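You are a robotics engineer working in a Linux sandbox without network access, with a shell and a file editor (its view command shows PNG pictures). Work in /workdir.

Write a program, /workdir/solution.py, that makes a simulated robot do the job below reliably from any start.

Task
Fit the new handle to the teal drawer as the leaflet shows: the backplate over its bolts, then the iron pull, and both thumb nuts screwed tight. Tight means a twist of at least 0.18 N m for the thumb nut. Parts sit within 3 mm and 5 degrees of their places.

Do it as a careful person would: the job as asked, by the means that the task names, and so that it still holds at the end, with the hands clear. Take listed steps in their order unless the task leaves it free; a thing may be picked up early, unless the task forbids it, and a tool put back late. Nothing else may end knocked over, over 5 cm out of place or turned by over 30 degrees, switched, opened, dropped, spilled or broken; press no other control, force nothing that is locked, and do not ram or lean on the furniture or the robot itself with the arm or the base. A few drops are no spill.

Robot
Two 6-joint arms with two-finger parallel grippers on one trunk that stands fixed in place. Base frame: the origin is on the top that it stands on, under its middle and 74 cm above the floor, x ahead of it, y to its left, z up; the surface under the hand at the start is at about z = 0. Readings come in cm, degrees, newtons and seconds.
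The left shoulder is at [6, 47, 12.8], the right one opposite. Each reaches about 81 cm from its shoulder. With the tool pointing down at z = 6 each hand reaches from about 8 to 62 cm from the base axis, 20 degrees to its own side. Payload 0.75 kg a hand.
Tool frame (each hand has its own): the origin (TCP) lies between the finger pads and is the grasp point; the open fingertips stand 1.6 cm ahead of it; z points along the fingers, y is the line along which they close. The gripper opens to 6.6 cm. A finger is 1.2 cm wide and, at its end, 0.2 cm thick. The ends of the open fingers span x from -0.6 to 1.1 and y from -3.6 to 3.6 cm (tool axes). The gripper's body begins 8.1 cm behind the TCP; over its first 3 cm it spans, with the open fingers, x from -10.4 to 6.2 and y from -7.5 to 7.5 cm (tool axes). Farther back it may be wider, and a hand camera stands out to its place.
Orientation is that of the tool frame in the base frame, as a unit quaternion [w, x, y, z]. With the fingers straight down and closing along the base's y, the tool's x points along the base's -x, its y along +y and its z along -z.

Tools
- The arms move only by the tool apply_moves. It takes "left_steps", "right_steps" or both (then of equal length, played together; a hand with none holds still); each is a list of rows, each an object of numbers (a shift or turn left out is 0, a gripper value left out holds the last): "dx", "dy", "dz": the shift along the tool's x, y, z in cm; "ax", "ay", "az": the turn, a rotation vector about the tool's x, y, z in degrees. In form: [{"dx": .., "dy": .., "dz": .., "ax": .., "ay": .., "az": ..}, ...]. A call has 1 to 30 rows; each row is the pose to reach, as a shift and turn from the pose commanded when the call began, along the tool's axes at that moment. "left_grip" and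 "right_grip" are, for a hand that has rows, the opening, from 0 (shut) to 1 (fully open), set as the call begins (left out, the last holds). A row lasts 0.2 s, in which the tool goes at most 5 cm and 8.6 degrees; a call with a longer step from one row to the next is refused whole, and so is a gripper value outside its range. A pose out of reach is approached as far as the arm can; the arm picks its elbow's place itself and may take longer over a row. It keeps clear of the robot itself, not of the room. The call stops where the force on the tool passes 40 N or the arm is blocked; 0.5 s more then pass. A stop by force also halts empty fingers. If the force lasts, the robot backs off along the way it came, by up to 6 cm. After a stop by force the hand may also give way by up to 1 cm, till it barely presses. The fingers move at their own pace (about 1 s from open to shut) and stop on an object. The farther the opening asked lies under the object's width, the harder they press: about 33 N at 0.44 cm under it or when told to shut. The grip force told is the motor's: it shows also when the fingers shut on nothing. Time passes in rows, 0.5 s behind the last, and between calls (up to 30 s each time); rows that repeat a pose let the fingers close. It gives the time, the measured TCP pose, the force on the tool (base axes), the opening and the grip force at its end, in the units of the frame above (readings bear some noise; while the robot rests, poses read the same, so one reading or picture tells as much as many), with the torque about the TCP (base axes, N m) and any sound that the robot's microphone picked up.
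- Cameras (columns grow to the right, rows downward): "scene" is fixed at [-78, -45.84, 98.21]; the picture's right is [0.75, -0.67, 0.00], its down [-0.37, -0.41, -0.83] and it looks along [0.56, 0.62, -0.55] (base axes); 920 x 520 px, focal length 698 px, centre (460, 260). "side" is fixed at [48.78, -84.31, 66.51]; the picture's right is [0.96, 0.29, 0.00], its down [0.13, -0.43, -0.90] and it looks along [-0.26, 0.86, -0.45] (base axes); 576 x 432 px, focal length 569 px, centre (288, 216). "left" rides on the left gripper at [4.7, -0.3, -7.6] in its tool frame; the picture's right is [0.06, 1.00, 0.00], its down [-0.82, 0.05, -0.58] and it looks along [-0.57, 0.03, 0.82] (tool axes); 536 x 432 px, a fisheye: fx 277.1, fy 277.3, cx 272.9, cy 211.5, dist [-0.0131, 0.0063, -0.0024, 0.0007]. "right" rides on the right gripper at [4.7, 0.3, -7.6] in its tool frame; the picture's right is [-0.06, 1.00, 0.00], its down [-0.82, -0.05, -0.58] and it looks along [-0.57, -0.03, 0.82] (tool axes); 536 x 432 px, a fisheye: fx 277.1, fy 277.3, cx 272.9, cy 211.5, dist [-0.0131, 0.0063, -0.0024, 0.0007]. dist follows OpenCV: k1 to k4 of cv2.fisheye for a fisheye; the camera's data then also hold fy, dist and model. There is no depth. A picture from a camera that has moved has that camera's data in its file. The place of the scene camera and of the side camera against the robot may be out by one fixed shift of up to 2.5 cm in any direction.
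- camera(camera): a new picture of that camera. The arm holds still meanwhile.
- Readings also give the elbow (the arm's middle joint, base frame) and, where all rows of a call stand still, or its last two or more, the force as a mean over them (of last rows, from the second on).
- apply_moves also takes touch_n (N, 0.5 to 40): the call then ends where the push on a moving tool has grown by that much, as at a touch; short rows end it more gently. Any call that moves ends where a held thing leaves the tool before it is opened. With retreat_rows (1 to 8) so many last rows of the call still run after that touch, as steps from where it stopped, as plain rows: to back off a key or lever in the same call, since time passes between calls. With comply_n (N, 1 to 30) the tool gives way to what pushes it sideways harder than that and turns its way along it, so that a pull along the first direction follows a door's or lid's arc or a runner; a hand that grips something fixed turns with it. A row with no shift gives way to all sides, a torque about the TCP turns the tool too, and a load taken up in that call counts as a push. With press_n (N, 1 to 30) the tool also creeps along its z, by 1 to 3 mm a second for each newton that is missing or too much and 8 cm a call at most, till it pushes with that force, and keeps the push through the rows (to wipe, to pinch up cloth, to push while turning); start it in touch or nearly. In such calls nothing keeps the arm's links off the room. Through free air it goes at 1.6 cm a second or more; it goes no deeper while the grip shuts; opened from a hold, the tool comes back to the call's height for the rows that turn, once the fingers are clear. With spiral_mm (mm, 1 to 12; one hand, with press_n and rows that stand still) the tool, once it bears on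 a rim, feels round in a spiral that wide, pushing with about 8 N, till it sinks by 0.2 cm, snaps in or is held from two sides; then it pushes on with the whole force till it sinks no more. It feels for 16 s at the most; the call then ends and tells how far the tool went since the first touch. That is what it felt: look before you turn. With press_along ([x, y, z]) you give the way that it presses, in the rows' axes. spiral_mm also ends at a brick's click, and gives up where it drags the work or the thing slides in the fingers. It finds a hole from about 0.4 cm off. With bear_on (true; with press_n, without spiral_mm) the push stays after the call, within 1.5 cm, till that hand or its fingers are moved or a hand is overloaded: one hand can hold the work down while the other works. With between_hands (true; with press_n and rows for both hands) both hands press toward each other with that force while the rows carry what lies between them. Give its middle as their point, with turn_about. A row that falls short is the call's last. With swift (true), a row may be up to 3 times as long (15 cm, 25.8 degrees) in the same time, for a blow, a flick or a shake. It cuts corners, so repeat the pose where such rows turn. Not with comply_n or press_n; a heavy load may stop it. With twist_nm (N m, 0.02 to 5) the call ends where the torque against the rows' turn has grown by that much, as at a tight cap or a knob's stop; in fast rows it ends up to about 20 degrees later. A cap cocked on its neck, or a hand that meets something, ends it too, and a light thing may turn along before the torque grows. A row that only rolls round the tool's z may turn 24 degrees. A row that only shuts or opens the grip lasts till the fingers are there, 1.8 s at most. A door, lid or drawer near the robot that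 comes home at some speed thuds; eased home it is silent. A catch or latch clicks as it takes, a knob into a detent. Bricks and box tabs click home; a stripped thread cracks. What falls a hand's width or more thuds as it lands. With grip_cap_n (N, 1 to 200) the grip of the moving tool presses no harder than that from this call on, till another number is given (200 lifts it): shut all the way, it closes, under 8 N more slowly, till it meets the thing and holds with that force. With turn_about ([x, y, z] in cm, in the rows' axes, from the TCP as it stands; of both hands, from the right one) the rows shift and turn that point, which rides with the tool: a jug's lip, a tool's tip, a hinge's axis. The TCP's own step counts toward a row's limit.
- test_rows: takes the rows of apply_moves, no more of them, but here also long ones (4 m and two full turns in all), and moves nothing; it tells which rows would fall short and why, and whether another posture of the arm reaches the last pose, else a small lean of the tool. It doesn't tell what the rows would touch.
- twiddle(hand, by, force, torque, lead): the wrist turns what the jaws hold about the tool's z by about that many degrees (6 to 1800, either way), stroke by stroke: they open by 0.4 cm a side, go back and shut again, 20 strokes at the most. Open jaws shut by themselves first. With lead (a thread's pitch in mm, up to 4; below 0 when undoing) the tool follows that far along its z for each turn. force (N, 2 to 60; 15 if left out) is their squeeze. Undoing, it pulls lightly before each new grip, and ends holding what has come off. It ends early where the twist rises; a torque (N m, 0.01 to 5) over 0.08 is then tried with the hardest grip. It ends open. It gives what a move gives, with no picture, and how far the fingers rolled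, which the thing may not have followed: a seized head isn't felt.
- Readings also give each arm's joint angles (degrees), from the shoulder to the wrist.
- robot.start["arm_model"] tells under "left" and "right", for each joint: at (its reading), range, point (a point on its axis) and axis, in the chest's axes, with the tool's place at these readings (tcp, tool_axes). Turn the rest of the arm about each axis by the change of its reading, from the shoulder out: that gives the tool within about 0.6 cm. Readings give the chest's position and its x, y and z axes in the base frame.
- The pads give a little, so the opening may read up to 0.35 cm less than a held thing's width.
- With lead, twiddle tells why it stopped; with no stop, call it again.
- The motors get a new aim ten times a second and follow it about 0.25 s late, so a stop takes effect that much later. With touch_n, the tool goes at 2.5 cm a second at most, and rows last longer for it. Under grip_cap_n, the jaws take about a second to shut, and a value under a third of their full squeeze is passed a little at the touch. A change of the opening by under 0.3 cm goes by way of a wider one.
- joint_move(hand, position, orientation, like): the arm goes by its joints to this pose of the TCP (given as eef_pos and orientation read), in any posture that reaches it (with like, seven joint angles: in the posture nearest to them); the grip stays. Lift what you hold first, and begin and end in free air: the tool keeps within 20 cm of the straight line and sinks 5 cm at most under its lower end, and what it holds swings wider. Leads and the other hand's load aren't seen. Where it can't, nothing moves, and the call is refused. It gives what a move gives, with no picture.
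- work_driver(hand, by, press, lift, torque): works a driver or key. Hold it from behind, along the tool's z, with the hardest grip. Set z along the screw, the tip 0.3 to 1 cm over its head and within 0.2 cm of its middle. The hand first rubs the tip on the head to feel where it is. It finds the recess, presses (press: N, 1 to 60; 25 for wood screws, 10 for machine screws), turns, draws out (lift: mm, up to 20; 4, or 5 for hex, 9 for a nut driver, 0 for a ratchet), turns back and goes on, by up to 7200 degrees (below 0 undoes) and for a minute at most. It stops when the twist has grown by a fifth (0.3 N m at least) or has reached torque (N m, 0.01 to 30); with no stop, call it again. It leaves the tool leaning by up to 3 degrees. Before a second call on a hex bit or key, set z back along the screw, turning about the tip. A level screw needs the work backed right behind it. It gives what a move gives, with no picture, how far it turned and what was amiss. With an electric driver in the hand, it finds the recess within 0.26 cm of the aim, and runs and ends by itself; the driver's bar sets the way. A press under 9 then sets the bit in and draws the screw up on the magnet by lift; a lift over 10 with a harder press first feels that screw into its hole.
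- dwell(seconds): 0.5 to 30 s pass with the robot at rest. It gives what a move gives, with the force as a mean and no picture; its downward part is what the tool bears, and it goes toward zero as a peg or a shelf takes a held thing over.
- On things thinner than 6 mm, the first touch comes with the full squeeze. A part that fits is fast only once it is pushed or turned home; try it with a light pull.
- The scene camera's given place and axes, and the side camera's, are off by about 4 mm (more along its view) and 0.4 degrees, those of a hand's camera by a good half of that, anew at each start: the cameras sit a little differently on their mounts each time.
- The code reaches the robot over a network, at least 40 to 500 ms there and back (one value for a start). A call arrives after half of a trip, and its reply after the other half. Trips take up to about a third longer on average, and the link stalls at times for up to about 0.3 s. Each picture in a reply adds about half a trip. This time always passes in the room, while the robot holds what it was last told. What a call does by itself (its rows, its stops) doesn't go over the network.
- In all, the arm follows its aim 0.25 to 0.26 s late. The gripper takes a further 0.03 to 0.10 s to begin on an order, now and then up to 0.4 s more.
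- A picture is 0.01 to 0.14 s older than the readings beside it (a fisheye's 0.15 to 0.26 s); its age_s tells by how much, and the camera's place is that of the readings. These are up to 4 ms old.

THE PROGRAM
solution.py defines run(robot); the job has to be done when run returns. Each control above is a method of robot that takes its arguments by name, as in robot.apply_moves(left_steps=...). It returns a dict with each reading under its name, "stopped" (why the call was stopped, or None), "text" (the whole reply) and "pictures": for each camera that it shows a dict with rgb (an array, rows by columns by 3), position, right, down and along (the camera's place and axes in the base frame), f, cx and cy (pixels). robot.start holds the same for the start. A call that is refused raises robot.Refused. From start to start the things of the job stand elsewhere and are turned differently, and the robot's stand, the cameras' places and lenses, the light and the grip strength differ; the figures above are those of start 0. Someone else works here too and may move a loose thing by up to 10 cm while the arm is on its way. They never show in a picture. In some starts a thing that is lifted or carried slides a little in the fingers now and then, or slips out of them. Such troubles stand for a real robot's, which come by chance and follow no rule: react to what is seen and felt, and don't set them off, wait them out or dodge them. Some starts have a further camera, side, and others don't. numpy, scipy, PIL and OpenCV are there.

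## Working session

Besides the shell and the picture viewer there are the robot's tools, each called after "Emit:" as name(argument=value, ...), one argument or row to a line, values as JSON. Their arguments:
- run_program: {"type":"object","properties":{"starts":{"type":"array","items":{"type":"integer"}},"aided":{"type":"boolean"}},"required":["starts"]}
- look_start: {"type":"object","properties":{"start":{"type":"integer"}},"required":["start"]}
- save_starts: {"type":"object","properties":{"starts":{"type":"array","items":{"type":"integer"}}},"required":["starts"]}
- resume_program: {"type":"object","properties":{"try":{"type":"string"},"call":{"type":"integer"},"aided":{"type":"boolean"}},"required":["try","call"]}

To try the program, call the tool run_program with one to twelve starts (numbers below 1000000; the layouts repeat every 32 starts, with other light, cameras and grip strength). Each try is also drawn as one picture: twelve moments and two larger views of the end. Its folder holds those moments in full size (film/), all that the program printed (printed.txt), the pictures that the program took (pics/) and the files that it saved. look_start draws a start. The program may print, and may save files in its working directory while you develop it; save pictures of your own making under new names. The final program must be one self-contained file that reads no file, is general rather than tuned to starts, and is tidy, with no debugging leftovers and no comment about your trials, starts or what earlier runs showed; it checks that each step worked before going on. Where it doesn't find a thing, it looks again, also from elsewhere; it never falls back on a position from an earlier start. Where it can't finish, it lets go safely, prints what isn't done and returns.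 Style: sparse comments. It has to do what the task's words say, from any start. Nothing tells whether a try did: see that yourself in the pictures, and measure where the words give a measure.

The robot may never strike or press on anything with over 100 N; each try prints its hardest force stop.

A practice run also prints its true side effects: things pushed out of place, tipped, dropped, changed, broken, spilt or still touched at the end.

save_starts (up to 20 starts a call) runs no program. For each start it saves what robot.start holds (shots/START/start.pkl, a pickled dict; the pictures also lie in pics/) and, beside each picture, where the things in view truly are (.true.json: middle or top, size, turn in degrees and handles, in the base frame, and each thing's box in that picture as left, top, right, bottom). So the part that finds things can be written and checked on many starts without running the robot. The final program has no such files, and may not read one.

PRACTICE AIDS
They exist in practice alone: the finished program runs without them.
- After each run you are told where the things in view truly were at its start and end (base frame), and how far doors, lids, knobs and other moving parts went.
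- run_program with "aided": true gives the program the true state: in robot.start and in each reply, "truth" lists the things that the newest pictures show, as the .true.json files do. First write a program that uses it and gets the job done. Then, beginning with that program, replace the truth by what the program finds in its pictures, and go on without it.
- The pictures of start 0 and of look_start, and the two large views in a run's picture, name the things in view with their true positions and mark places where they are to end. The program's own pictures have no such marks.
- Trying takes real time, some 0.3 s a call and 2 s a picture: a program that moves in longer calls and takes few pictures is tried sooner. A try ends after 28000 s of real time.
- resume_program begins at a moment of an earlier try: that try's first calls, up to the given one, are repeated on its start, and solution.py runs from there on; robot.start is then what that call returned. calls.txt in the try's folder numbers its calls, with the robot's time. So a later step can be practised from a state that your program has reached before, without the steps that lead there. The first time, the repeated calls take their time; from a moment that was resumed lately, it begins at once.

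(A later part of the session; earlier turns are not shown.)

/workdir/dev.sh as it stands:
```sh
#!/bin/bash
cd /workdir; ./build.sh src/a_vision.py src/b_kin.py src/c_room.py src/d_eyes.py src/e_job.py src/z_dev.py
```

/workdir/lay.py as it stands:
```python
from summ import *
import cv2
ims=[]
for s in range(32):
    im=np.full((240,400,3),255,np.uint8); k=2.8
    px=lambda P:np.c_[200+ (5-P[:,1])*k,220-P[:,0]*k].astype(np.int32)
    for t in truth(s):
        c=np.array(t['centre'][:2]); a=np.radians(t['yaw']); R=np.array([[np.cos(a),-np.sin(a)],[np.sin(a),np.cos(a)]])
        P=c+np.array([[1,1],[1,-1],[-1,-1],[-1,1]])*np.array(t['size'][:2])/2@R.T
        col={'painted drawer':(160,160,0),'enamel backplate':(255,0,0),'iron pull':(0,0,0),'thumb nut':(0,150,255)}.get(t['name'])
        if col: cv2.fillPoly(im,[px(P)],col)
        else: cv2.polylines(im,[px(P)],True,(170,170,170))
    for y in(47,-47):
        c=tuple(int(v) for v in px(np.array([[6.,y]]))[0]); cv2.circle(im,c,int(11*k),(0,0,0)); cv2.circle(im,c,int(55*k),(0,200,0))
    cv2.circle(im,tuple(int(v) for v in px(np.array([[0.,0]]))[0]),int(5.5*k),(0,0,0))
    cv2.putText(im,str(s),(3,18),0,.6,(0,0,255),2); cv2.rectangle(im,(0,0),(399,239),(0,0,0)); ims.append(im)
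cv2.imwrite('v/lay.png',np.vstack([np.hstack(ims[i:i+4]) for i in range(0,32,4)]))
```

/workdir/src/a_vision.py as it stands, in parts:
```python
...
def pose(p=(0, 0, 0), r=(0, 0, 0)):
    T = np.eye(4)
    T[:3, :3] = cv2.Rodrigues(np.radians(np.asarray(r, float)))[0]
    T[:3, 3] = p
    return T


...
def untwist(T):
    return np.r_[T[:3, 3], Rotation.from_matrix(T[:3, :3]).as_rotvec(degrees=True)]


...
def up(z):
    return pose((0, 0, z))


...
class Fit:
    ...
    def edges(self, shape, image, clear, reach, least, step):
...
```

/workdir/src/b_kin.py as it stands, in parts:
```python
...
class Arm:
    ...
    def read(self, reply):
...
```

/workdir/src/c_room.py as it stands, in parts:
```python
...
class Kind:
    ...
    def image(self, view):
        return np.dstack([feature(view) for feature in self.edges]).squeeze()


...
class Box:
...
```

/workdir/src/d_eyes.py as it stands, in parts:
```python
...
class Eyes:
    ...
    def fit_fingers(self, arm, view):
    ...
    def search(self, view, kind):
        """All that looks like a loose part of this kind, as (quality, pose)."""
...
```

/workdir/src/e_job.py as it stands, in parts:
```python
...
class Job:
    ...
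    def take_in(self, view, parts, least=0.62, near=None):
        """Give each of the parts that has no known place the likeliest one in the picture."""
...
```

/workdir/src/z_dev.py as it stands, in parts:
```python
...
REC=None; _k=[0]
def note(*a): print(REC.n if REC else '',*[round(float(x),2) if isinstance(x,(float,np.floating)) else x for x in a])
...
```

```bash
cd /workdir && ls runs | tail -5 && ls runs/017_start29 | head -80 && cat runs/017_start29/printed.txt | cut -c1-200 | head -120; cat t16.py; cat dbg.py mont.py summ.py
```

```text
013_start47
014_start47
015_start47
016_start47
017_start29
calls.txt
d003_001_drawer.jpg
d003_002_drawer.jpg
d006_003_drawer.jpg
d012_004_search.jpg
d012_005_search.jpg
d012_006_search.jpg
d012_007_search.jpg
d015_008_part.jpg
d018_009_part.jpg
d021_010_part.jpg
d028_011_drawer.jpg
d031_012_drawer.jpg
d038_013_drawer.jpg
d043_014_drawer.jpg
d043_015_part.jpg
d046_016_part.jpg
d049_017_part.jpg
d052_018_part.jpg
d058_019_drawer.jpg
d061_020_drawer.jpg
d066_021_drawer.jpg
d071_022_drawer.jpg
d071_023_part.jpg
film
film.png
log.pkl
pics
printed.txt
solution.py
0 drawer hint 0.6 [ 20.8   15.2   14.95   0.     0.   176.  ]
3  drawer 1.0 94 7 0 [ 0.25  0.22  0.24 -1.36  0.88 -0.74]
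3  drawer 0.96 93 1 5 [-0.18 -0.3   0.43  2.01 -0.34 -0.39]
6  drawer 0.99 184 12 0 [-0.01  0.06  0.   -0.33 -0.16 -0.02]
6 calibrated left [-0.08  0.19 -0.1   1.53  0.9   0.47  0.04  0.1   0.09 -0.07  0.06  0.  ] [20.43 15.57 14.95 -0.   -0.   -0.86]
12  leaflet 7.94 [56.33  7.67 -0.   -0.    0.    4.  ]
12  leaflet 10.65 [56.33  7.67 -0.   -0.    0.    4.  ]
12   cand backplate 0.53 0.84 [ 20.    31.91   0.01  -0.03  -0.01 164.53]
12   cand backplate 0.46 0.53 [19.68 29.85  0.   -0.    0.   -0.4 ]
12   cand backplate 0.51 0.82 [ 20.    31.3    1.4    0.02   0.01 166.29]
12   cand backplate 0.47 0.67 [ 20.9   33.5    1.4   -0.     0.01 149.59]
12   cand pull 0.61 0.71 [ 24.81  47.42  -0.    -0.     0.   132.5 ]
12   cand pull 0.56 0.53 [30.95  0.8   0.   -0.01  0.   89.53]
12   cand thumb nut 0.7 0.54 [18.27 -2.08  0.    0.   -0.    0.  ]
12   cand thumb nut 0.67 0.35 [27.23 -2.33 -0.01 -0.    0.    0.  ]
12 plan backplate 0.05 left [ -0.25   0.     1.6    0.    -0.   180.  ] 6.6
15  part backplate 0.96 [-0.61  0.17  1.15  0.04 -0.5   0.44]
18  part backplate 0.97 [ 0.05 -0.01  0.11  0.01  0.15  0.07]
21  part backplate 0.98 [ 0.07 -0.01  0.11 -0.    0.21  0.  ]
24 grasped 3.91 [  -0.37    0.     -1.72   -0.5     0.45 -179.81]
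25 site 0 [ 20.43  15.57  14.95  -0.     0.   179.14]
28  held 0.98 0.08 [  -0.44    0.     -1.68   -0.56   -0.48 -179.85]
28  drawer 0.99 87 0 0 [ 0.13 -0.01  0.04 -0.02 -0.   -0.11]
31  held 0.98 0.1 [  -0.44    0.     -1.68   -0.58    0.38 -179.84]
31  drawer 0.97 91 0 0 [ 0.01 -0.    0.02 -0.08  0.01 -0.07]
31   holes [-0.   -0.09  2.88 -0.   -0.07  2.84] -0.87 [([20.6, 15.3, 18.0], -2.0, 1)]
38  held 0.98 0.03 [  -0.47    0.     -1.66   -0.48    0.49 -179.84]
38  drawer 0.95 100 2 0 [-0.04 -0.01  0.03  0.   -0.05  0.09]
38   holes [ 0.01  0.02  1.05  0.01 -0.01  1.03] -0.73 [([20.6, 15.4, 16.2], -2.0, 0)]
43  drawer 0.99 124 5 0 [-0.03  0.02  0.01 -0.03 -0.09 -0.03]
43  part backplate 0.97 [ 0.03  0.05  0.01 -0.01 -0.07  0.11]
43   seat? [ 0.01 -0.06  0.    0.01 -0.09  0.03] 0.11
43   seat? [ 0.01 -0.06  0.    0.01 -0.09  0.03] 0.11
The backplate is fitted.
43 plan pull 0.06 left [ -0.25   0.     3.63   0.    -0.   180.  ] 3.6
46  part pull 0.89 [ 0.13 -0.11  0.03  0.16  0.12  2.49]
49  part pull 0.87 [ 0.05 -0.04  0.06  0.06  0.23  0.01]
52  part pull 0.83 [ 0.1  -0.01  0.02 -0.12 -0.01 -0.21]
53 grasped 1.37 [ -0.33   0.02  -3.57  -0.35  -0.67 180.  ]
54 site 0 [ 20.48  15.62  15.35  -0.     0.   179.08]
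58  held 0.86 0.99 [ -0.32   0.02  -3.23  -0.05  -0.3  179.88]
58  drawer 0.97 74 4 0 [ 0.01 -0.03 -0.01 -0.02 -0.02  0.04]
61  held 0.88 0.85 [ -0.33   0.02  -3.18   0.37  -0.39 179.91]
61  drawer 0.99 75 3 0 [ 0.    0.01  0.    0.   -0.06  0.12]
61   holes [ 0.13 -0.    2.79  0.13  0.04  2.69] -0.73 [([20.8, 15.4, 19.6], -2.0, 0)]
66  held 0.89 0.88 [ -0.35   0.01  -3.17   0.59  -0.32 179.83]
66  drawer 1.0 74 3 0 [ 0.03  0.01  0.01 -0.02 -0.03 -0.02]
66   holes [-0.06 -0.06  1.27 -0.06 -0.02  1.19] -0.94 [([20.6, 15.4, 18.1], -2.0, 0)]
71  drawer 1.0 84 4 0 [-0.03 -0.   -0.01 -0.06 -0.04 -0.1 ]
71  part pull 0.97 [ 0.04 -0.05  0.08 -0.07  0.23  0.05]
71   seat? [-0.    0.06  0.12 -0.    0.02  0.06] 0.24
71   seat? [-0.    0.06  0.12 -0.    0.02  0.06] 0.24
The pull is fitted.
Trying again: no hand gets near enough to look
71 ^^^ [([20.6, 15.3, 15.2], -2.0, 0), ([20.6, 15.4, 17.4], -2.0, 0), ([18.4, -2.0, 0.8], 96.0, 0), ([27.4, -3.5, 0.8], -174.0, 0)]
Trying again: no hand gets near enough to look
71 ^^^ [([20.6, 15.3, 15.2], -2.0, 0), ([20.6, 15.4, 17.4], -2.0, 0), ([18.4, -2.0, 0.8], 96.0, 0), ([27.4, -3.5, 0.8], -174.0, 0)]
Trying again: no hand gets near enough to look
71 ^^^ [([20.6, 15.3, 15.2], -2.0, 0), ([20.6, 15.4, 17.4], -2.0, 0), ([18.4, -2.0, 0.8], 96.0, 0), ([27.4, -3.5, 0.8], -174.0, 0)]
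Trying again: no hand gets near enough to look
71 ^^^ [([20.6, 15.3, 15.2], -2.0, 0), ([20.6, 15.4, 17.4], -2.0, 0), ([18.4, -2.0, 0.8], 96.0, 0), ([27.4, -3.5, 0.8], -174.0, 0)]
Trying again: no hand gets near enough to look
71 ^^^ [([20.6, 15.3, 15.2], -2.0, 0), ([20.6, 15.4, 17.4], -2.0, 0), ([18.4, -2.0, 0.8], 96.0, 0), ([27.4, -3.5, 0.8], -174.0, 0)]
Trying again: no hand gets near enough to look
71 ^^^ [([20.6, 15.3, 15.2], -2.0, 0), ([20.6, 15.4, 17.4], -2.0, 0), ([18.4, -2.0, 0.8], 96.0, 0), ([27.4, -3.5, 0.8], -174.0, 0)]
Trying again: no hand gets near enough to look
71 ^^^ [([20.6, 15.3, 15.2], -2.0, 0), ([20.6, 15.4, 17.4], -2.0, 0), ([18.4, -2.0, 0.8], 96.0, 0), ([27.4, -3.5, 0.8], -174.0, 0)]
Trying again: no hand gets near enough to look
71 ^^^ [([20.6, 15.3, 15.2], -2.0, 0), ([20.6, 15.4, 17.4], -2.0, 0), ([18.4, -2.0, 0.8], 96.0, 0), ([27.4, -3.5, 0.8], -174.0, 0)]
Trying again: no hand gets near enough to look
71 ^^^ [([20.6, 15.3, 15.2], -2.0, 0), ([20.6, 15.4, 17.4], -2.0, 0), ([18.4, -2.0, 0.8], 96.0, 0), ([27.4, -3.5, 0.8], -174.0, 0)]
Trying again: no hand gets near enough to look
71 ^^^ [([20.6, 15.3, 15.2], -2.0, 0), ([20.6, 15.4, 17.4], -2.0, 0), ([18.4, -2.0, 0.8], 96.0, 0), ([27.4, -3.5, 0.8], -174.0, 0)]
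Trying again: no hand gets near enough to look
71 ^^^ [([20.6, 15.3, 15.2], -2.0, 0), ([20.6, 15.4, 17.4], -2.0, 0), ([18.4, -2.0, 0.8], 96.0, 0), ([27.4, -3.5, 0.8], -174.0, 0)]
Trying again: no hand gets near enough to look
71 ^^^ [([20.6, 15.3, 15.2], -2.0, 0), ([20.6, 15.4, 17.4], -2.0, 0), ([18.4, -2.0, 0.8], 96.0, 0), ([27.4, -3.5, 0.8], -174.0, 0)]
Stopped: no hand gets near enough to look.
Not fitted: thumb nut, thumb nut
cpu 7
                                                                                                                                                                                                        
from dbg import *
from c_room import *
from summ import truth
import types,time,sys
from multiprocessing import Pool
def lean(G):
    z=G[:3,2]; y=G[:3,1]; x=G[:3,0]; return 'p%.0f r%.0f'%(np.degrees(np.arctan2(-x[2],-z[2])),np.degrees(np.arcsin(y[2])))
def one(s):
    d=pickle.load(open(f'shots/{s}/start.pkl','rb')); b=Belief(); R=types.SimpleNamespace(start=d)
    arms=[Arm(R,h,b.x[b.SLOTS[h]]) for h in('left','right')]; parts=[]; room=Room(b,arms,parts)
    for t in sorted(truth(s),key=lambda t:t['name']):
        P=lambda z:pose([*t['centre'][:2],z],[0,0,t['yaw']])
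        if 'drawer' in t['name']: b.place_drawer(P(TOP))
        if 'backplate' in t['name']: parts.append(Part(BACKPLATE,P(1.4))); room.rest=P(1.4)
        if 'iron pull' in t['name']: parts.append(Part(HANDLE,P(0)))
        if 'thumb' in t['name']: parts.append(Part(THUMB_NUT,P(0)))
        if t['name']=='leaflet' and t['centre'][1]>-30: room.leaflet=P(0)@turn(z=90)@pose((-9.6,0,0),(0,35,0))
    out=f'{s:2d}'; t0=time.time(); bolts=[8,-8]
    for p in parts:
        goals=[b.drawer@pose((x,0,1.2)) for x in (bolts if p.kind is THUMB_NUT else [0])]
        out+=' | '+p.kind.name[-5:]
        for k in range(3):
            try: c,arm,G,w=room.plan_grasp(p,goals)
            except Trouble as e: out+=' FAIL'; break
            gap=room.clearance(arm,arm.angles((p.pose@G)[None]),w,p)[0]
            arm.load,arm.hold=p,inv(G); i,W=room.plan_site(arm,goals)
            out+=f' {arm.side[0].upper()}{c:.0f} {lean(G)}'+(f' g{gap:.1f}' if gap<2 else '')
            arm.q=arm.angles(p.pose@G@up(-4)); arm.width=p.kind.width
            try: room.route(arm,up(4)@W@G)
            except Trouble: out+=' NOROUTE'
            arm.load=None; p.pose=W
            if i is not None:
                p.fitted=W
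                if p.kind is THUMB_NUT: bolts.pop(i)
                break
            out+=f' >{W[:3,3].round().astype(int)}'
    return out+f' {time.time()-t0:.0f}s'
if __name__=='__main__':
    for l in Pool(2).map(one,range(32)): print(l)
import sys; sys.path.insert(0,'/workdir/src')
import cv2, numpy as np, pickle, glob
from mont import mont
from a_vision import *
np.set_printoptions(precision=2,suppress=True,linewidth=220)
def draw(v,items,scale=2,gain=1.0):
    im=cv2.resize(np.clip(v.rgb[...,::-1]*gain,0,255).astype(np.uint8),None,fx=scale,fy=scale,interpolation=cv2.INTER_CUBIC)
    cols=[(0,0,255),(0,255,0),(255,0,255),(0,255,255),(255,128,0)]
    for k,(sh,C) in enumerate(items):
        P=sh if isinstance(sh,np.ndarray) else sh.outline(inv(C)[:3,3],3/v.f[0])[0]
        for u in v.pixels(apply(C,P)):
            if abs(u).max()<3000: cv2.circle(im,tuple(np.round(((u+.5)*scale-.5)*8).astype(int)),6,cols[k%5],-1,cv2.LINE_AA,3)
    return im
def readpose(r,h):
    q=r[h+'_orientation']; T=pose(r[h+'_eef_pos']); T[:3,:3]=Rotation.from_quat([*q[1:],q[0]]).as_matrix(); return T
def lastrun(k=-1): return sorted(glob.glob('/workdir/runs/*'),key=lambda s:int(s.split('/')[-1].split('_')[0]))[k]
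import cv2, numpy as np, sys
def mont(ims, cols, out, scale=1.0, labels=None):
    ims=[cv2.imread(i) if isinstance(i,str) else i for i in ims]
    ims=[cv2.resize(i,None,fx=scale,fy=scale,interpolation=cv2.INTER_AREA if scale<1 else cv2.INTER_CUBIC) for i in ims]
    h=max(i.shape[0] for i in ims); w=max(i.shape[1] for i in ims)
    rows=(len(ims)+cols-1)//cols
    M=np.zeros((rows*h,cols*w,3),np.uint8)
    for k,i in enumerate(ims):
        if i.ndim==2: i=cv2.cvtColor(i,cv2.COLOR_GRAY2BGR)
        r,c=divmod(k,cols); M[r*h:r*h+i.shape[0],c*w:c*w+i.shape[1]]=i
        if labels: cv2.putText(M,str(labels[k]),(c*w+4,r*h+16),0,0.5,(0,255,255),1,cv2.LINE_AA)
    cv2.imwrite(out,M)
if __name__=='__main__':
    out=sys.argv[1]; cols=int(sys.argv[2]); sc=float(sys.argv[3]); fs=sys.argv[4:]
    mont(fs,cols,out,sc,['/'.join(f.split('/')[-3::2]) for f in fs])
import pickle, json, glob
import numpy as np
def truth(s):
    T={}
    for f in glob.glob(f'shots/{s}/pics/*.true.json'):
        for t in json.load(open(f))['things']:
            T[(t['name'],tuple(t['centre']))]=t
    return list(T.values())
if __name__=='__main__':
  for s in range(32):
    d=pickle.load(open(f'shots/{s}/start.pkl','rb'))
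    T=truth(s)
    print(s,list(d['pictures']),d['left_eef_pos'],d['right_eef_pos'],d['chest position'], d['pictures']['scene']['position'])
    for t in sorted(T,key=lambda t:t['name']):
        if t['name'] in('covered button',): continue
        print('    ',t['name'],t['centre'],t['size'],t['yaw'],t['tilt'] or '', end=';')
    print()
```

View /workdir/start0/pics/000_scene.png

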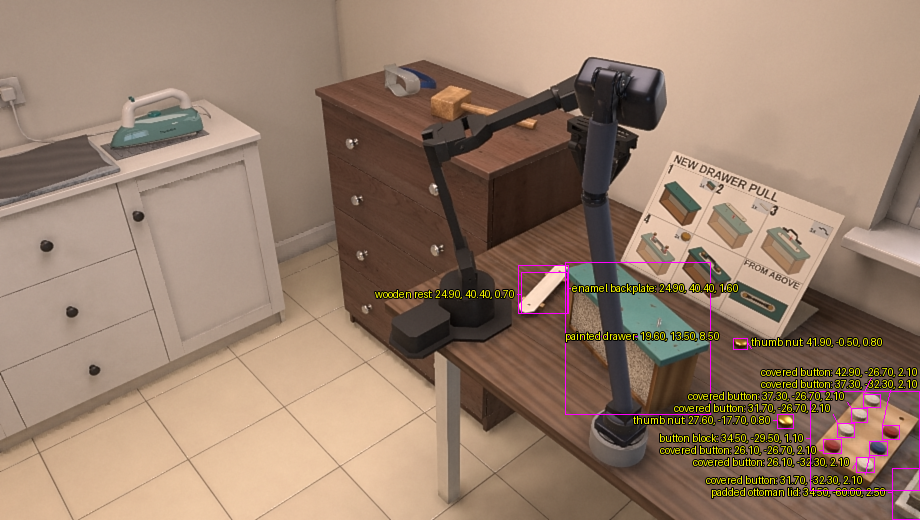

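```bash
cd /workdir && python3 lay.py >/dev/null 2>&1; python3 t16.py | cut -c1-170
```

```text
 0 | plate L0 p0 r0 | pull L1 p0 r0 g1.7 | b nut R1 p12 r0 | b nut L1 p12 r0 1s
 1 | plate L1 p0 r0 | pull L0 p0 r0 | b nut R3 p24 r0 | b nut R11 p-35 r6 g1.8 1s
 2 | plate L5 p-24 r-6 g1.7 | pull L0 p0 r0 | b nut R0 p0 r0 | b nut L3 p24 r0 1s
 3 | plate L1 p0 r0 g1.6 | pull L0 p0 r0 | b nut R3 p24 r0 | b nut L3 p24 r0 1s
 4 | plate L0 p0 r0 | pull L3 p0 r24 | b nut R3 p24 r0 | b nut L0 p0 r0 1s
 5 | plate L0 p0 r0 g1.8 | pull L0 p0 r0 | b nut R3 p-24 r0 | b nut R15 p-35 r0 g0.8 2s
 6 | plate L0 p0 r0 | pull L0 p0 r0 | b nut R1 p12 r0 | b nut L5 p24 r0 1s
 7 | plate L1 p12 r0 | pull L2 p12 r12 | b nut L3 p-24 r0 g1.9 | b nut R0 p0 r0 2s
 8 | plate L0 p0 r0 | pull L0 p0 r0 | b nut R2 p-12 r0 | b nut L0 p0 r0 1s
 9 | plate L1 p0 r0 | pull L1 p0 r-12 g1.8 | b nut R0 p0 r0 | b nut R3 p24 r0 g1.7 1s
10 | plate L6 p12 r0 g1.5 | pull L0 p0 r0 | b nut L1 p12 r0 | b nut L2 p12 r0 2s
11 | plate L1 p12 r0 g2.0 | pull L1 p12 r0 | b nut R0 p0 r0 | b nut R2 p-12 r0 2s
12 | plate L3 p0 r-6 g1.8 | pull L3 p0 r24 | b nut R1 p12 r0 | b nut R10 p0 r0 >[14 -2  0] L0 p0 r0 4s
13 | plate L5 p-12 r6 | pull L2 p-12 r12 | b nut R0 p0 r0 | b nut L1 p12 r0 2s
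14 | plate L3 p0 r0 g1.7 | pull L0 p0 r0 | b nut R3 p-24 r0 g1.9 | b nut R10 p0 r0 >[14 -2  0] L0 p0 r0 3s
15 | plate L0 p0 r0 | pull L0 p0 r0 | b nut R1 p-12 r0 g1.8 | b nut L0 p0 r0 2s
16 | plate L0 p0 r0 | pull L0 p0 r0 | b nut R0 p0 r0 | b nut R4 p-12 r6 g1.9 1s
17 | plate L3 p24 r0 | pull L7 p-35 r12 | b nut L1 p12 r0 | b nut R1 p12 r0 2s
18 | plate L0 p0 r0 | pull L0 p0 r0 | b nut R0 p0 r0 | b nut R1 p12 r0 2s
19 | plate L2 p12 r0 g1.9 | pull L0 p0 r0 | b nut R3 p24 r0 | b nut L5 p35 r0 1s
20 | plate L0 p0 r0 | pull L1 p12 r-12 | b nut R3 p-24 r0 g1.9 | b nut R3 p24 r0 1s
21 | plate L0 p0 r0 g1.9 | pull L0 p0 r0 | b nut R1 p12 r0 | b nut R10 p0 r0 >[17  1 15] L0 p0 r0 3s
22 | plate L0 p0 r0 | pull L1 p12 r0 g1.8 | b nut L0 p0 r0 | b nut L0 p0 r0 2s
23 | plate L3 p0 r-6 g1.9 | pull L0 p0 r0 | b nut FAIL | b nut L3 p-24 r0 g1.7 1s
24 | plate L3 p12 r0 g1.8 | pull L1 p12 r12 | b nut R3 p-24 r0 | b nut L1 p12 r0 g1.9 2s
25 | plate L0 p0 r0 | pull L0 p0 r0 | b nut R0 p0 r0 | b nut L3 p-24 r0 1s
26 | plate L3 p-12 r0 g1.7 | pull L0 p0 r0 | b nut L1 p12 r0 | b nut R6 p35 r0 g1.7 1s
27 | plate L0 p0 r0 | pull L3 p0 r-24 g1.9 | b nut L0 p0 r0 | b nut L2 p12 r0 1s
28 | plate L0 p0 r0 | pull L0 p0 r0 | b nut R1 p12 r0 | b nut L10 p35 r0 g1.0 1s
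29 | plate L0 p0 r0 | pull L0 p0 r0 | b nut L0 p0 r0 | b nut L0 p0 r0 2s
30 | plate L0 p0 r0 | pull L0 p0 r0 | b nut L3 p24 r0 | b nut L0 p0 r0 1s
31 | plate L3 p24 r0 | pull L4 p24 r12 | b nut R0 p0 r0 g1.9 | b nut R1 p12 r0 g1.6 2s
```

View /workdir/v/lay.png

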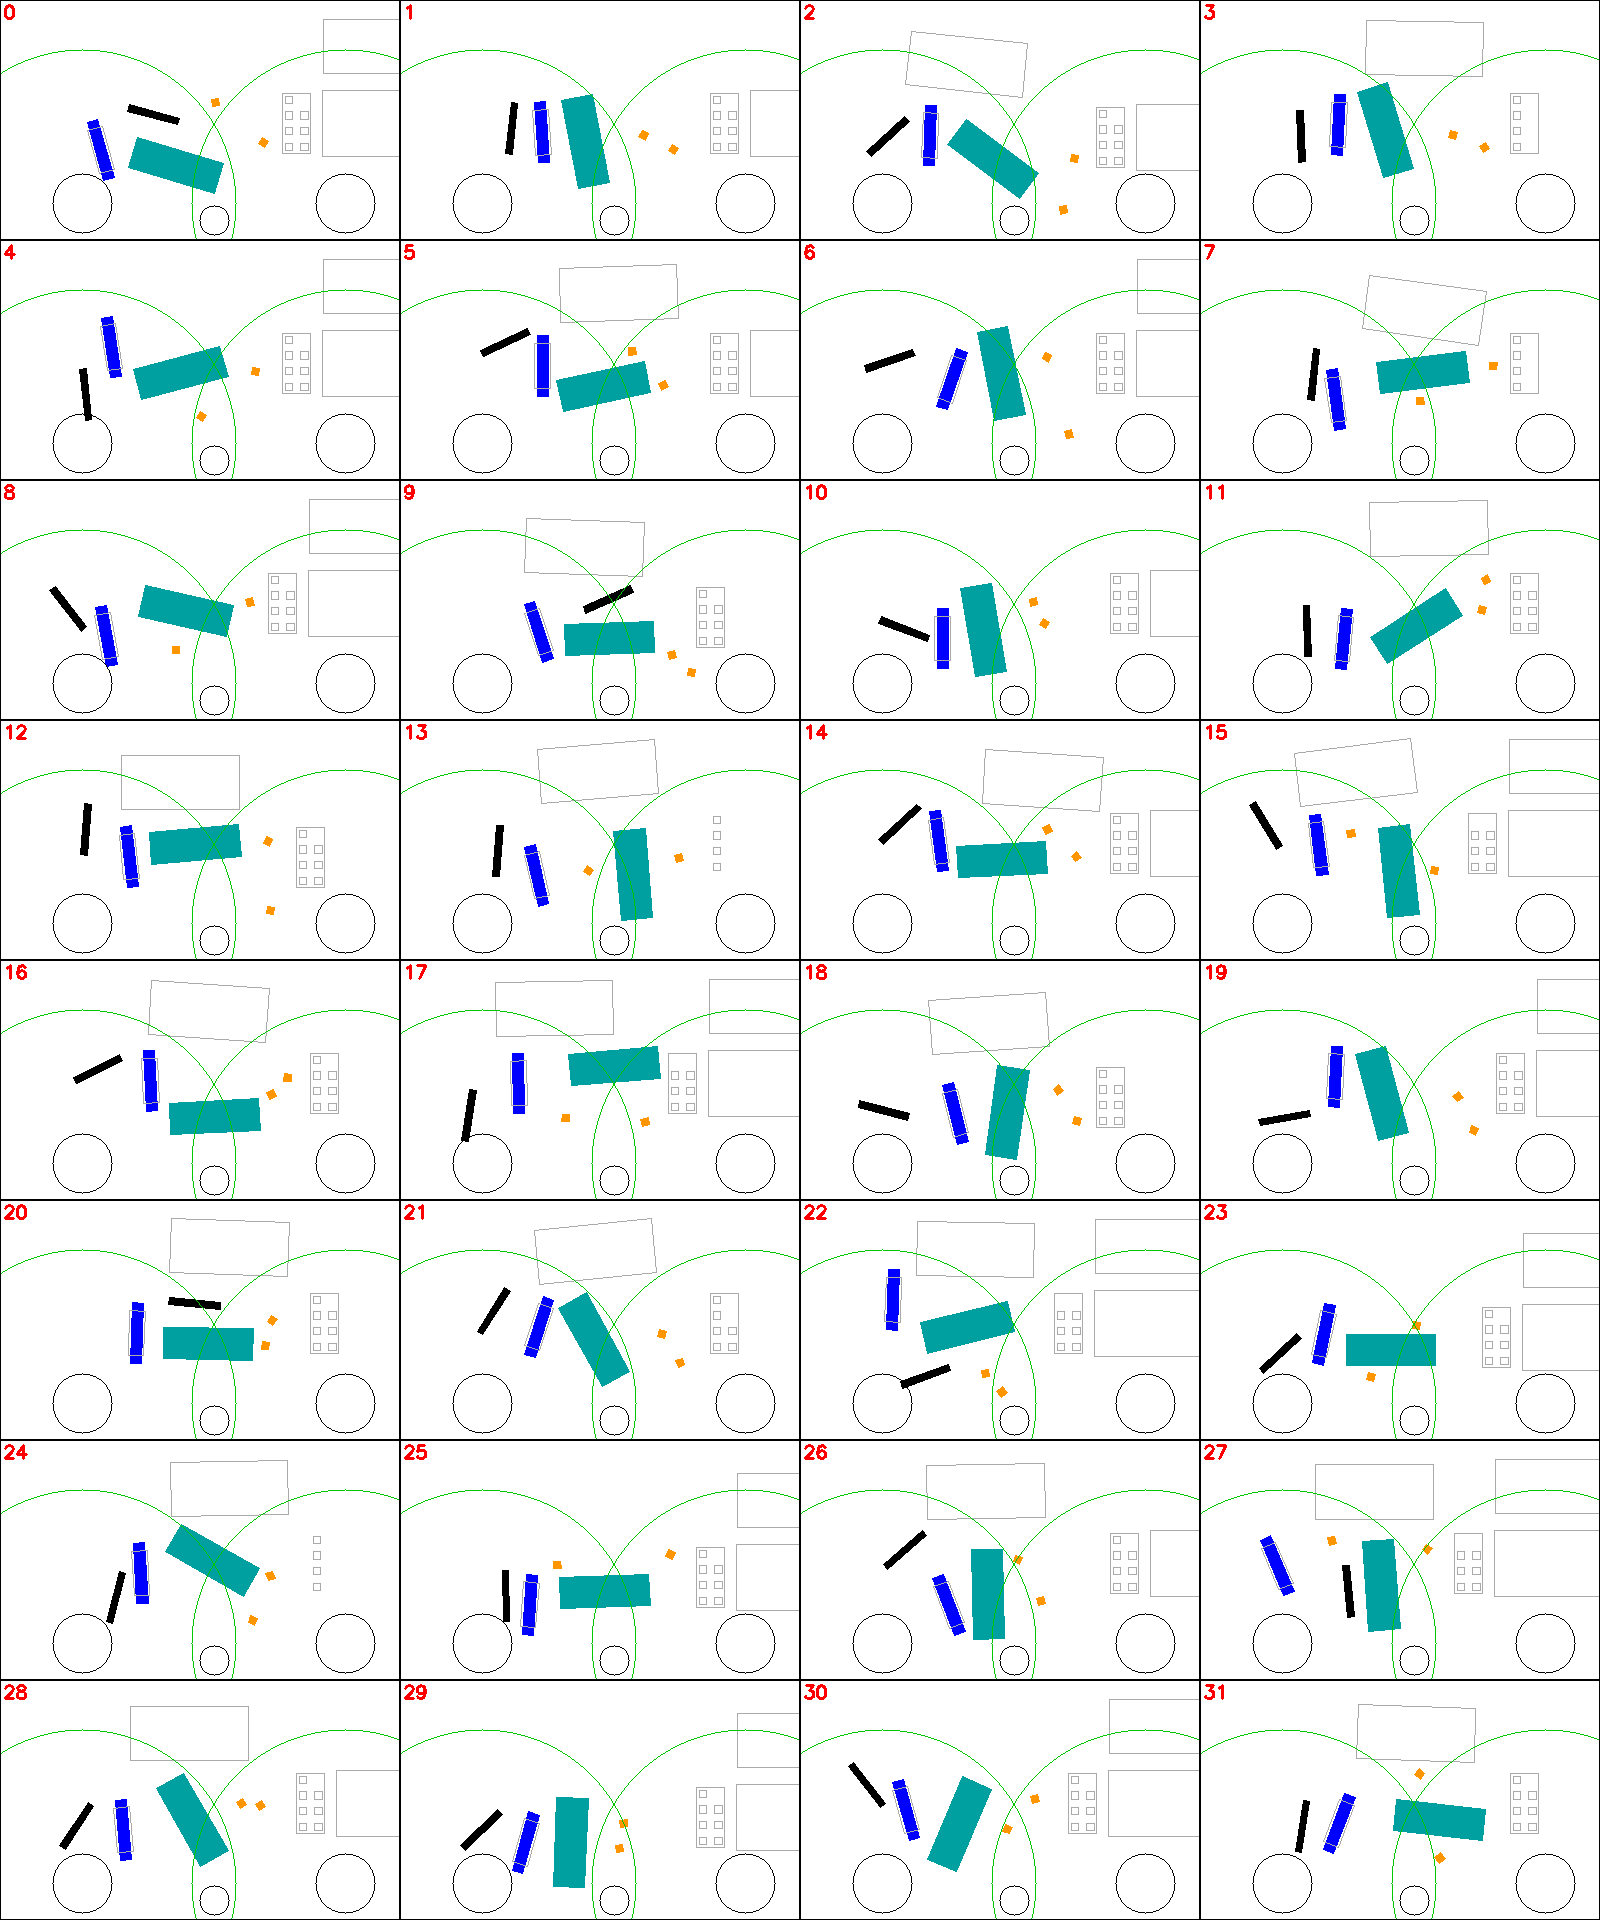

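```bash
cd /workdir && python3 mont.py v/a.png 2 1 runs/017_start29/d012_00[4-7]*.jpg; python3 -c "
import pickle
L=pickle.load(open('runs/017_start29/log.pkl','rb'))
for i,(n,k,r) in enumerate(L[:16]): print(i,n,list(r.get('pictures',{})),r.get('t'))
print(L[-1][2]['t'])
print([t for t in L[0][2]['truth'] if 'block' in t['name'] or 'lid' in t['name']][:2])
print([t for t in L[0][2]['truth'] if 'covered' in t['name']][:1])
"; ls -la runs/017_start29/log.pkl; df -h /workdir | tail -1
```

```text
0 start ['scene', 'right', 'left', 'side'] 0.0
1 apply_moves [] 4.6
2 dwell [] 6.0
3 camera ['left'] None
4 apply_moves [] 9.5
5 dwell [] 10.8
6 camera ['left'] None
7 apply_moves [] 15.7
8 dwell [] 17.0
9 camera ['left'] None
10 apply_moves [] 20.9
11 dwell [] 22.2
12 camera ['left'] None
13 apply_moves [] 29.0
14 dwell [] 30.4
15 camera ['left'] None
123.0
[{'name': 'button block', 'centre': [29.5, -34.5, 1.1], 'size': [10.0, 21.5, 2.2], 'yaw': -90.0, 'tilt': 0, 'foot_top_z': [0.0, 2.2]}, {'name': 'padded ottoman lid', 'centre': [29.5, -65.0, 2.5], 'size': [42.4, 23.4, 5.0], 'yaw': -90.0, 'tilt': 0, 'foot_top_z': [0.0, 5.0]}]
[{'name': 'covered button', 'centre': [32.3, -37.3, 2.1], 'size': [2.6, 2.6, 3.0], 'yaw': 90.0, 'tilt': 0, 'foot_top_z': [0.6, 3.6]}]
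-rw-r--r-- 1 agent agent 16390592 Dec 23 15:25 runs/017_start29/log.pkl
/dev/vda        252G  2.1G   80G   3% /
```

View /workdir/v/a.png

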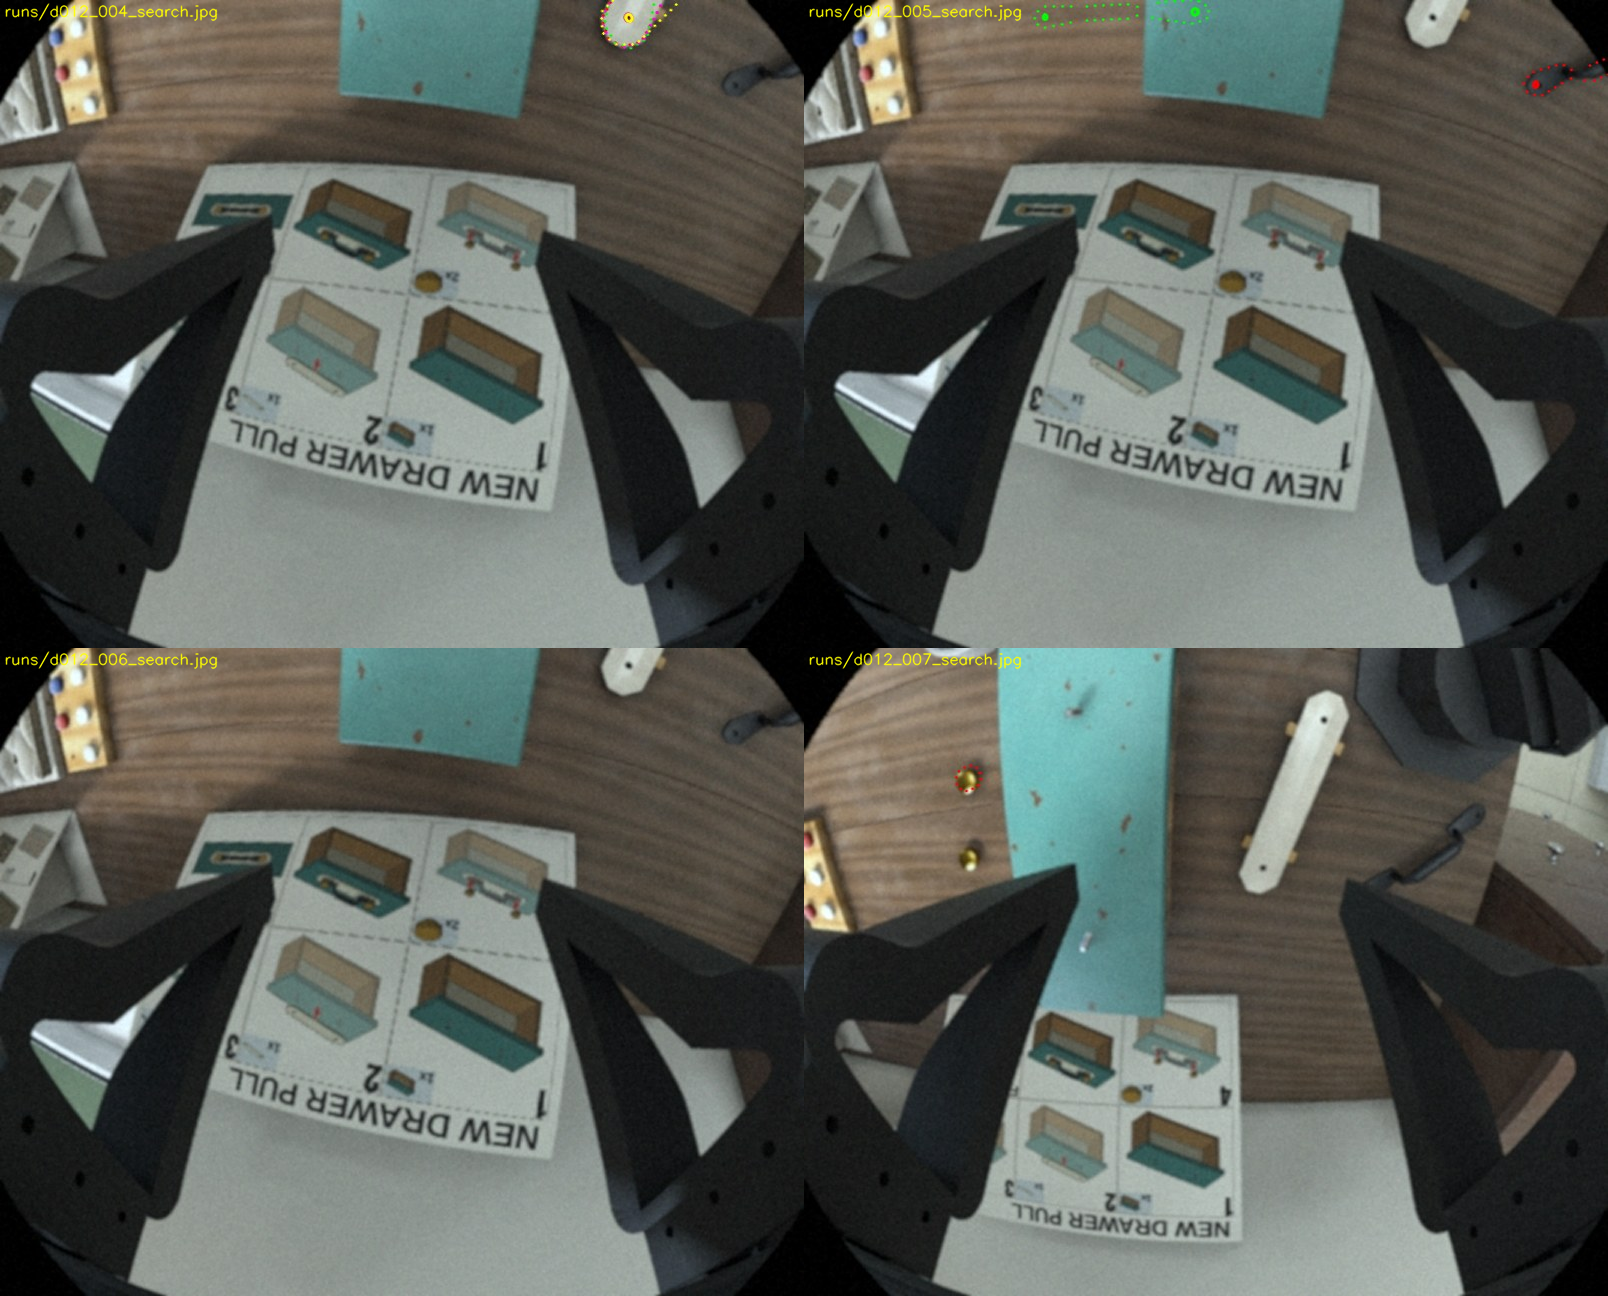

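```bash
cd /workdir && python3 - <<'E'
import re
def sub(f,a,b,n=1):
    s=open(f).read(); assert s.count(a)>=1,(f,a); open(f,'w').write(s.replace(a,b,n))
open('ed.py','w').write('''def sub(f,a,b,n=1):
    f='/workdir/src/'+{'a':'a_vision','b':'b_kin','c':'c_room','d':'d_eyes','e':'e_job','z':'z_dev'}[f]+'.py'
    s=open(f).read(); assert s.count(a)==n,(f,s.count(a),a); open(f,'w').write(s.replace(a,b))
''')
E
python3 - <<'E'
from ed import sub
sub('c','for pitch in (-30, -10, 10, 30) for d in distances','for pitch in (-30, -10, 10, 30, 45, 58) for d in distances')
sub('c','''        return [Box((0, -90, -5), (20, 90, 33), pose((far, 0, 0), (0, 35, 0))),
                Box((22, max(used[:, 1].max() + 5, 53), 0), (80, 120, 24))]''','''        return [Box((0, -90, -5), (20, 90, 33), pose((far, 0, 0), (0, 35, 0))),
                Box((22, max(used[:, 1].max() + 5, 53), 0), (80, 120, 24)),
                Box((18, -120, 0), (80, min(used[:, 1].min() - 4, -20), 3.6))]''')
sub('c','Furniture lines the work area on the far side and on the left, so keep within what the job takes up.','Other things line the work area, so keep within what the job takes up.')
sub('e','''    def take_in(self, view, parts, least=0.62, near=None):
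        """Give each of the parts that has no known place the likeliest one in the picture."""''','''    def take_in(self, views, parts, least=0.58, near=None):
        """Give each of the parts that has no known place the likeliest one in the pictures."""''')
sub('e','for quality, W in self.eyes.search(view, kind)]','for view in views for quality, W in self.eyes.search(view, kind)]')
sub('e','''        for view in views:
            self.take_in(view, self.parts)''','''        self.take_in(views, self.parts)''')
sub('e','self.take_in(view, ','self.take_in([view], ',3)
sub('e','for least in (0.62, 0.42)','for least in (0.58, 0.42)')
sub('e',"note('drawer hint', score, untwist(W))","note('drawer hint', score, W is not None and untwist(W))")
sub('e','score > 0.6:','score > 0.5:')
sub('e','score <= 0.6:','score <= 0.5:')
sub('d','found.append((min(quality, score + 0.15), W))','found.append(((score + quality) / 2 if long else 0.8 * score + 0.2 * quality, W))')
sub('d','''        self.fit_fingers(arm, view)
        return view''','''        self.fit_fingers(arm, view)
        keep(self, arm, view)  #LOG
        return view''')
sub('d','note = show = lambda','note = show = keep = lambda')
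sub('d','image, A = kind.image(view), adjoint','image, A = kind.edges[-1](view), adjoint')
sub('z','''_run=run''','''KEPT=[]
def keep(eyes,arm,view):
    cp=lambda x: None if x is None else np.array(x)
    KEPT.append(dict(n=REC.n,view=view,side=arm.side,mount=arm.mount,q=arm.q.copy(),width=arm.width,truth=REC.truth,eyes=eyes,
        load=arm.load and arm.load.kind.name,hold=cp(arm.hold),taken=cp(arm.taken),x=eyes.belief.x.copy(),P=eyes.belief.P.copy(),base=cp(eyes.belief.base),calibrated=arm.calibrated,
        parts=[(cp(p.pose),cp(p.fitted)) for p in eyes.room.parts]))
def dump():
    for k in KEPT:
        v=k.pop('view'); e=k.pop('eyes'); k.update(T=v.T,leaflet=e.room.leaflet,rest=e.room.rest)
    pickle.dump(KEPT,open('views.pkl','wb'))
_run=run''')
sub('z',"pickle.dump(REC.log,open('log.pkl','wb'))","pickle.dump(REC.log,open('log.pkl','wb')); dump()")
E
./dev.sh
```

```text
(no output)
```

Emit:
run_program(
  starts=[29],
  aided=true,
)

```text
start 29: the program ran to its end; ended at 487 s after 266 calls; force stops 0; side effects: none; picture: runs/018_start29/film.png
truly, at the start (base frame, cm): painted drawer middle [20.6, 15.4, 8.5], turned -2.0 degrees; enamel backplate middle [20.5, 31.5, 1.6], turned -16.0 degrees; iron pull middle [25.1, 47.4, 2.0], turned -46.0 degrees; thumb nut middle [18.4, -2.0, 0.8], turned 96.0 degrees; thumb nut middle [27.4, -3.5, 0.8], turned -174.0 degrees; covered button middle [32.3, -37.3, 2.1], turned 90.0 degrees; covered button middle [26.7, -37.3, 2.1], turned 90.0 degrees; covered button middle [21.1, -37.3, 2.1], turned 90.0 degrees; wooden rest middle [20.5, 31.5, 0.7], turned -106.0 degrees; covered button middle [32.3, -31.7, 2.1], turned 90.0 degrees; covered button middle [26.7, -31.7, 2.1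], turned 90.0 degrees; button block middle [29.5, -34.5, 1.1], turned -90.0 degrees; covered button middle [37.9, -31.7, 2.1], turned 90.0 degrees; covered button middle [21.1, -31.7, 2.1], turned 90.0 degrees; padded ottoman lid middle [29.5, -65.0, 2.5], turned -90.0 degrees; leaflet middle [56.9, -65.0, 13.3], turned -90.0 degrees
truly, at the end (base frame, cm): painted drawer middle [10.8, 10.3, 8.5], turned -78.0 degrees; enamel backplate middle [10.8, 10.4, 15.2], turned -78.0 degrees; iron pull middle [10.8, 10.3, 17.4], turned -78.0 degrees; thumb nut middle [12.5, 2.5, 16.7], turned -12.0 degrees; thumb nut middle [27.4, -3.5, 0.8], turned -174.0 degrees; covered button middle [32.3, -37.3, 2.1], turned 90.0 degrees; covered button middle [26.7, -37.3, 2.1], turned 90.0 degrees; covered button middle [21.1, -37.3, 2.1], turned 90.0 degrees; covered button middle [32.3, -31.7, 2.1], turned 90.0 degrees; covered button middle [26.7, -31.7, 2.1], turned 90.0 degrees; button block middle [29.5, -34.5, 1.1], turned -90.0 degrees; covered button middle [37.9, -31.7, 2.1], turned 90.0 degrees; covered button middle [21.1, -31.7, 2.1], turned 90.0 degrees; padded ottoman lid middle [29.5, -65.0, 2.5], turned -90.0 degrees; wooden rest middle [20.5, 31.5, 0.7], turned -106.0 degrees; leaflet middle [56.9, -65.0, 13.3], turned -90.0 degrees
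16.5   -0.    -0.   -52.37]
262  held 0.73 -0.09 [-0.84 -0.03 -2.19  0.18  6.44 39.84]
262  drawer 0.06 6 0 0 [-0.   -0.04 -0.   -0.01 -0.01  0.33]
262  drawer 0.06 5 0 0 [ 0.81 -0.18 -0.    0.   -0.    1.21]
262  drawer 0.13 7 0 0 [-0.76  0.02 -0.   -0.    0.    0.42]
Trying again: the drawer is not where it was
262 ^^^ [([11.1, 8.3, 17.1], -79.0, 8), ([11.0, 8.5, 19.2], -78.0, 8), ([12.6, 0.6, 19.6], -13.0, 8), ([27.4, -3.5, 0.8], -174.0, 0)]
262 site 0 [ 12.61   0.36  16.5   -0.    -0.   -52.37]
263   ! apply_moves stopped in row 9 (left hand): the held thing left the tool; the commanded pose is now the measured one
Trying again: the thumb nut is not in the fingers
263 ^^^ [([10.8, 10.4, 15.2], -78.0, 0), ([10.8, 10.3, 17.4], -78.0, 0), ([12.5, 2.5, 16.7], -12.0, 0), ([27.4, -3.5, 0.8], -174.0, 0)]
Stopped: the thumb nut is not in the fingers.
Not fitted: thumb nut, thumb nut
cpu 21
```

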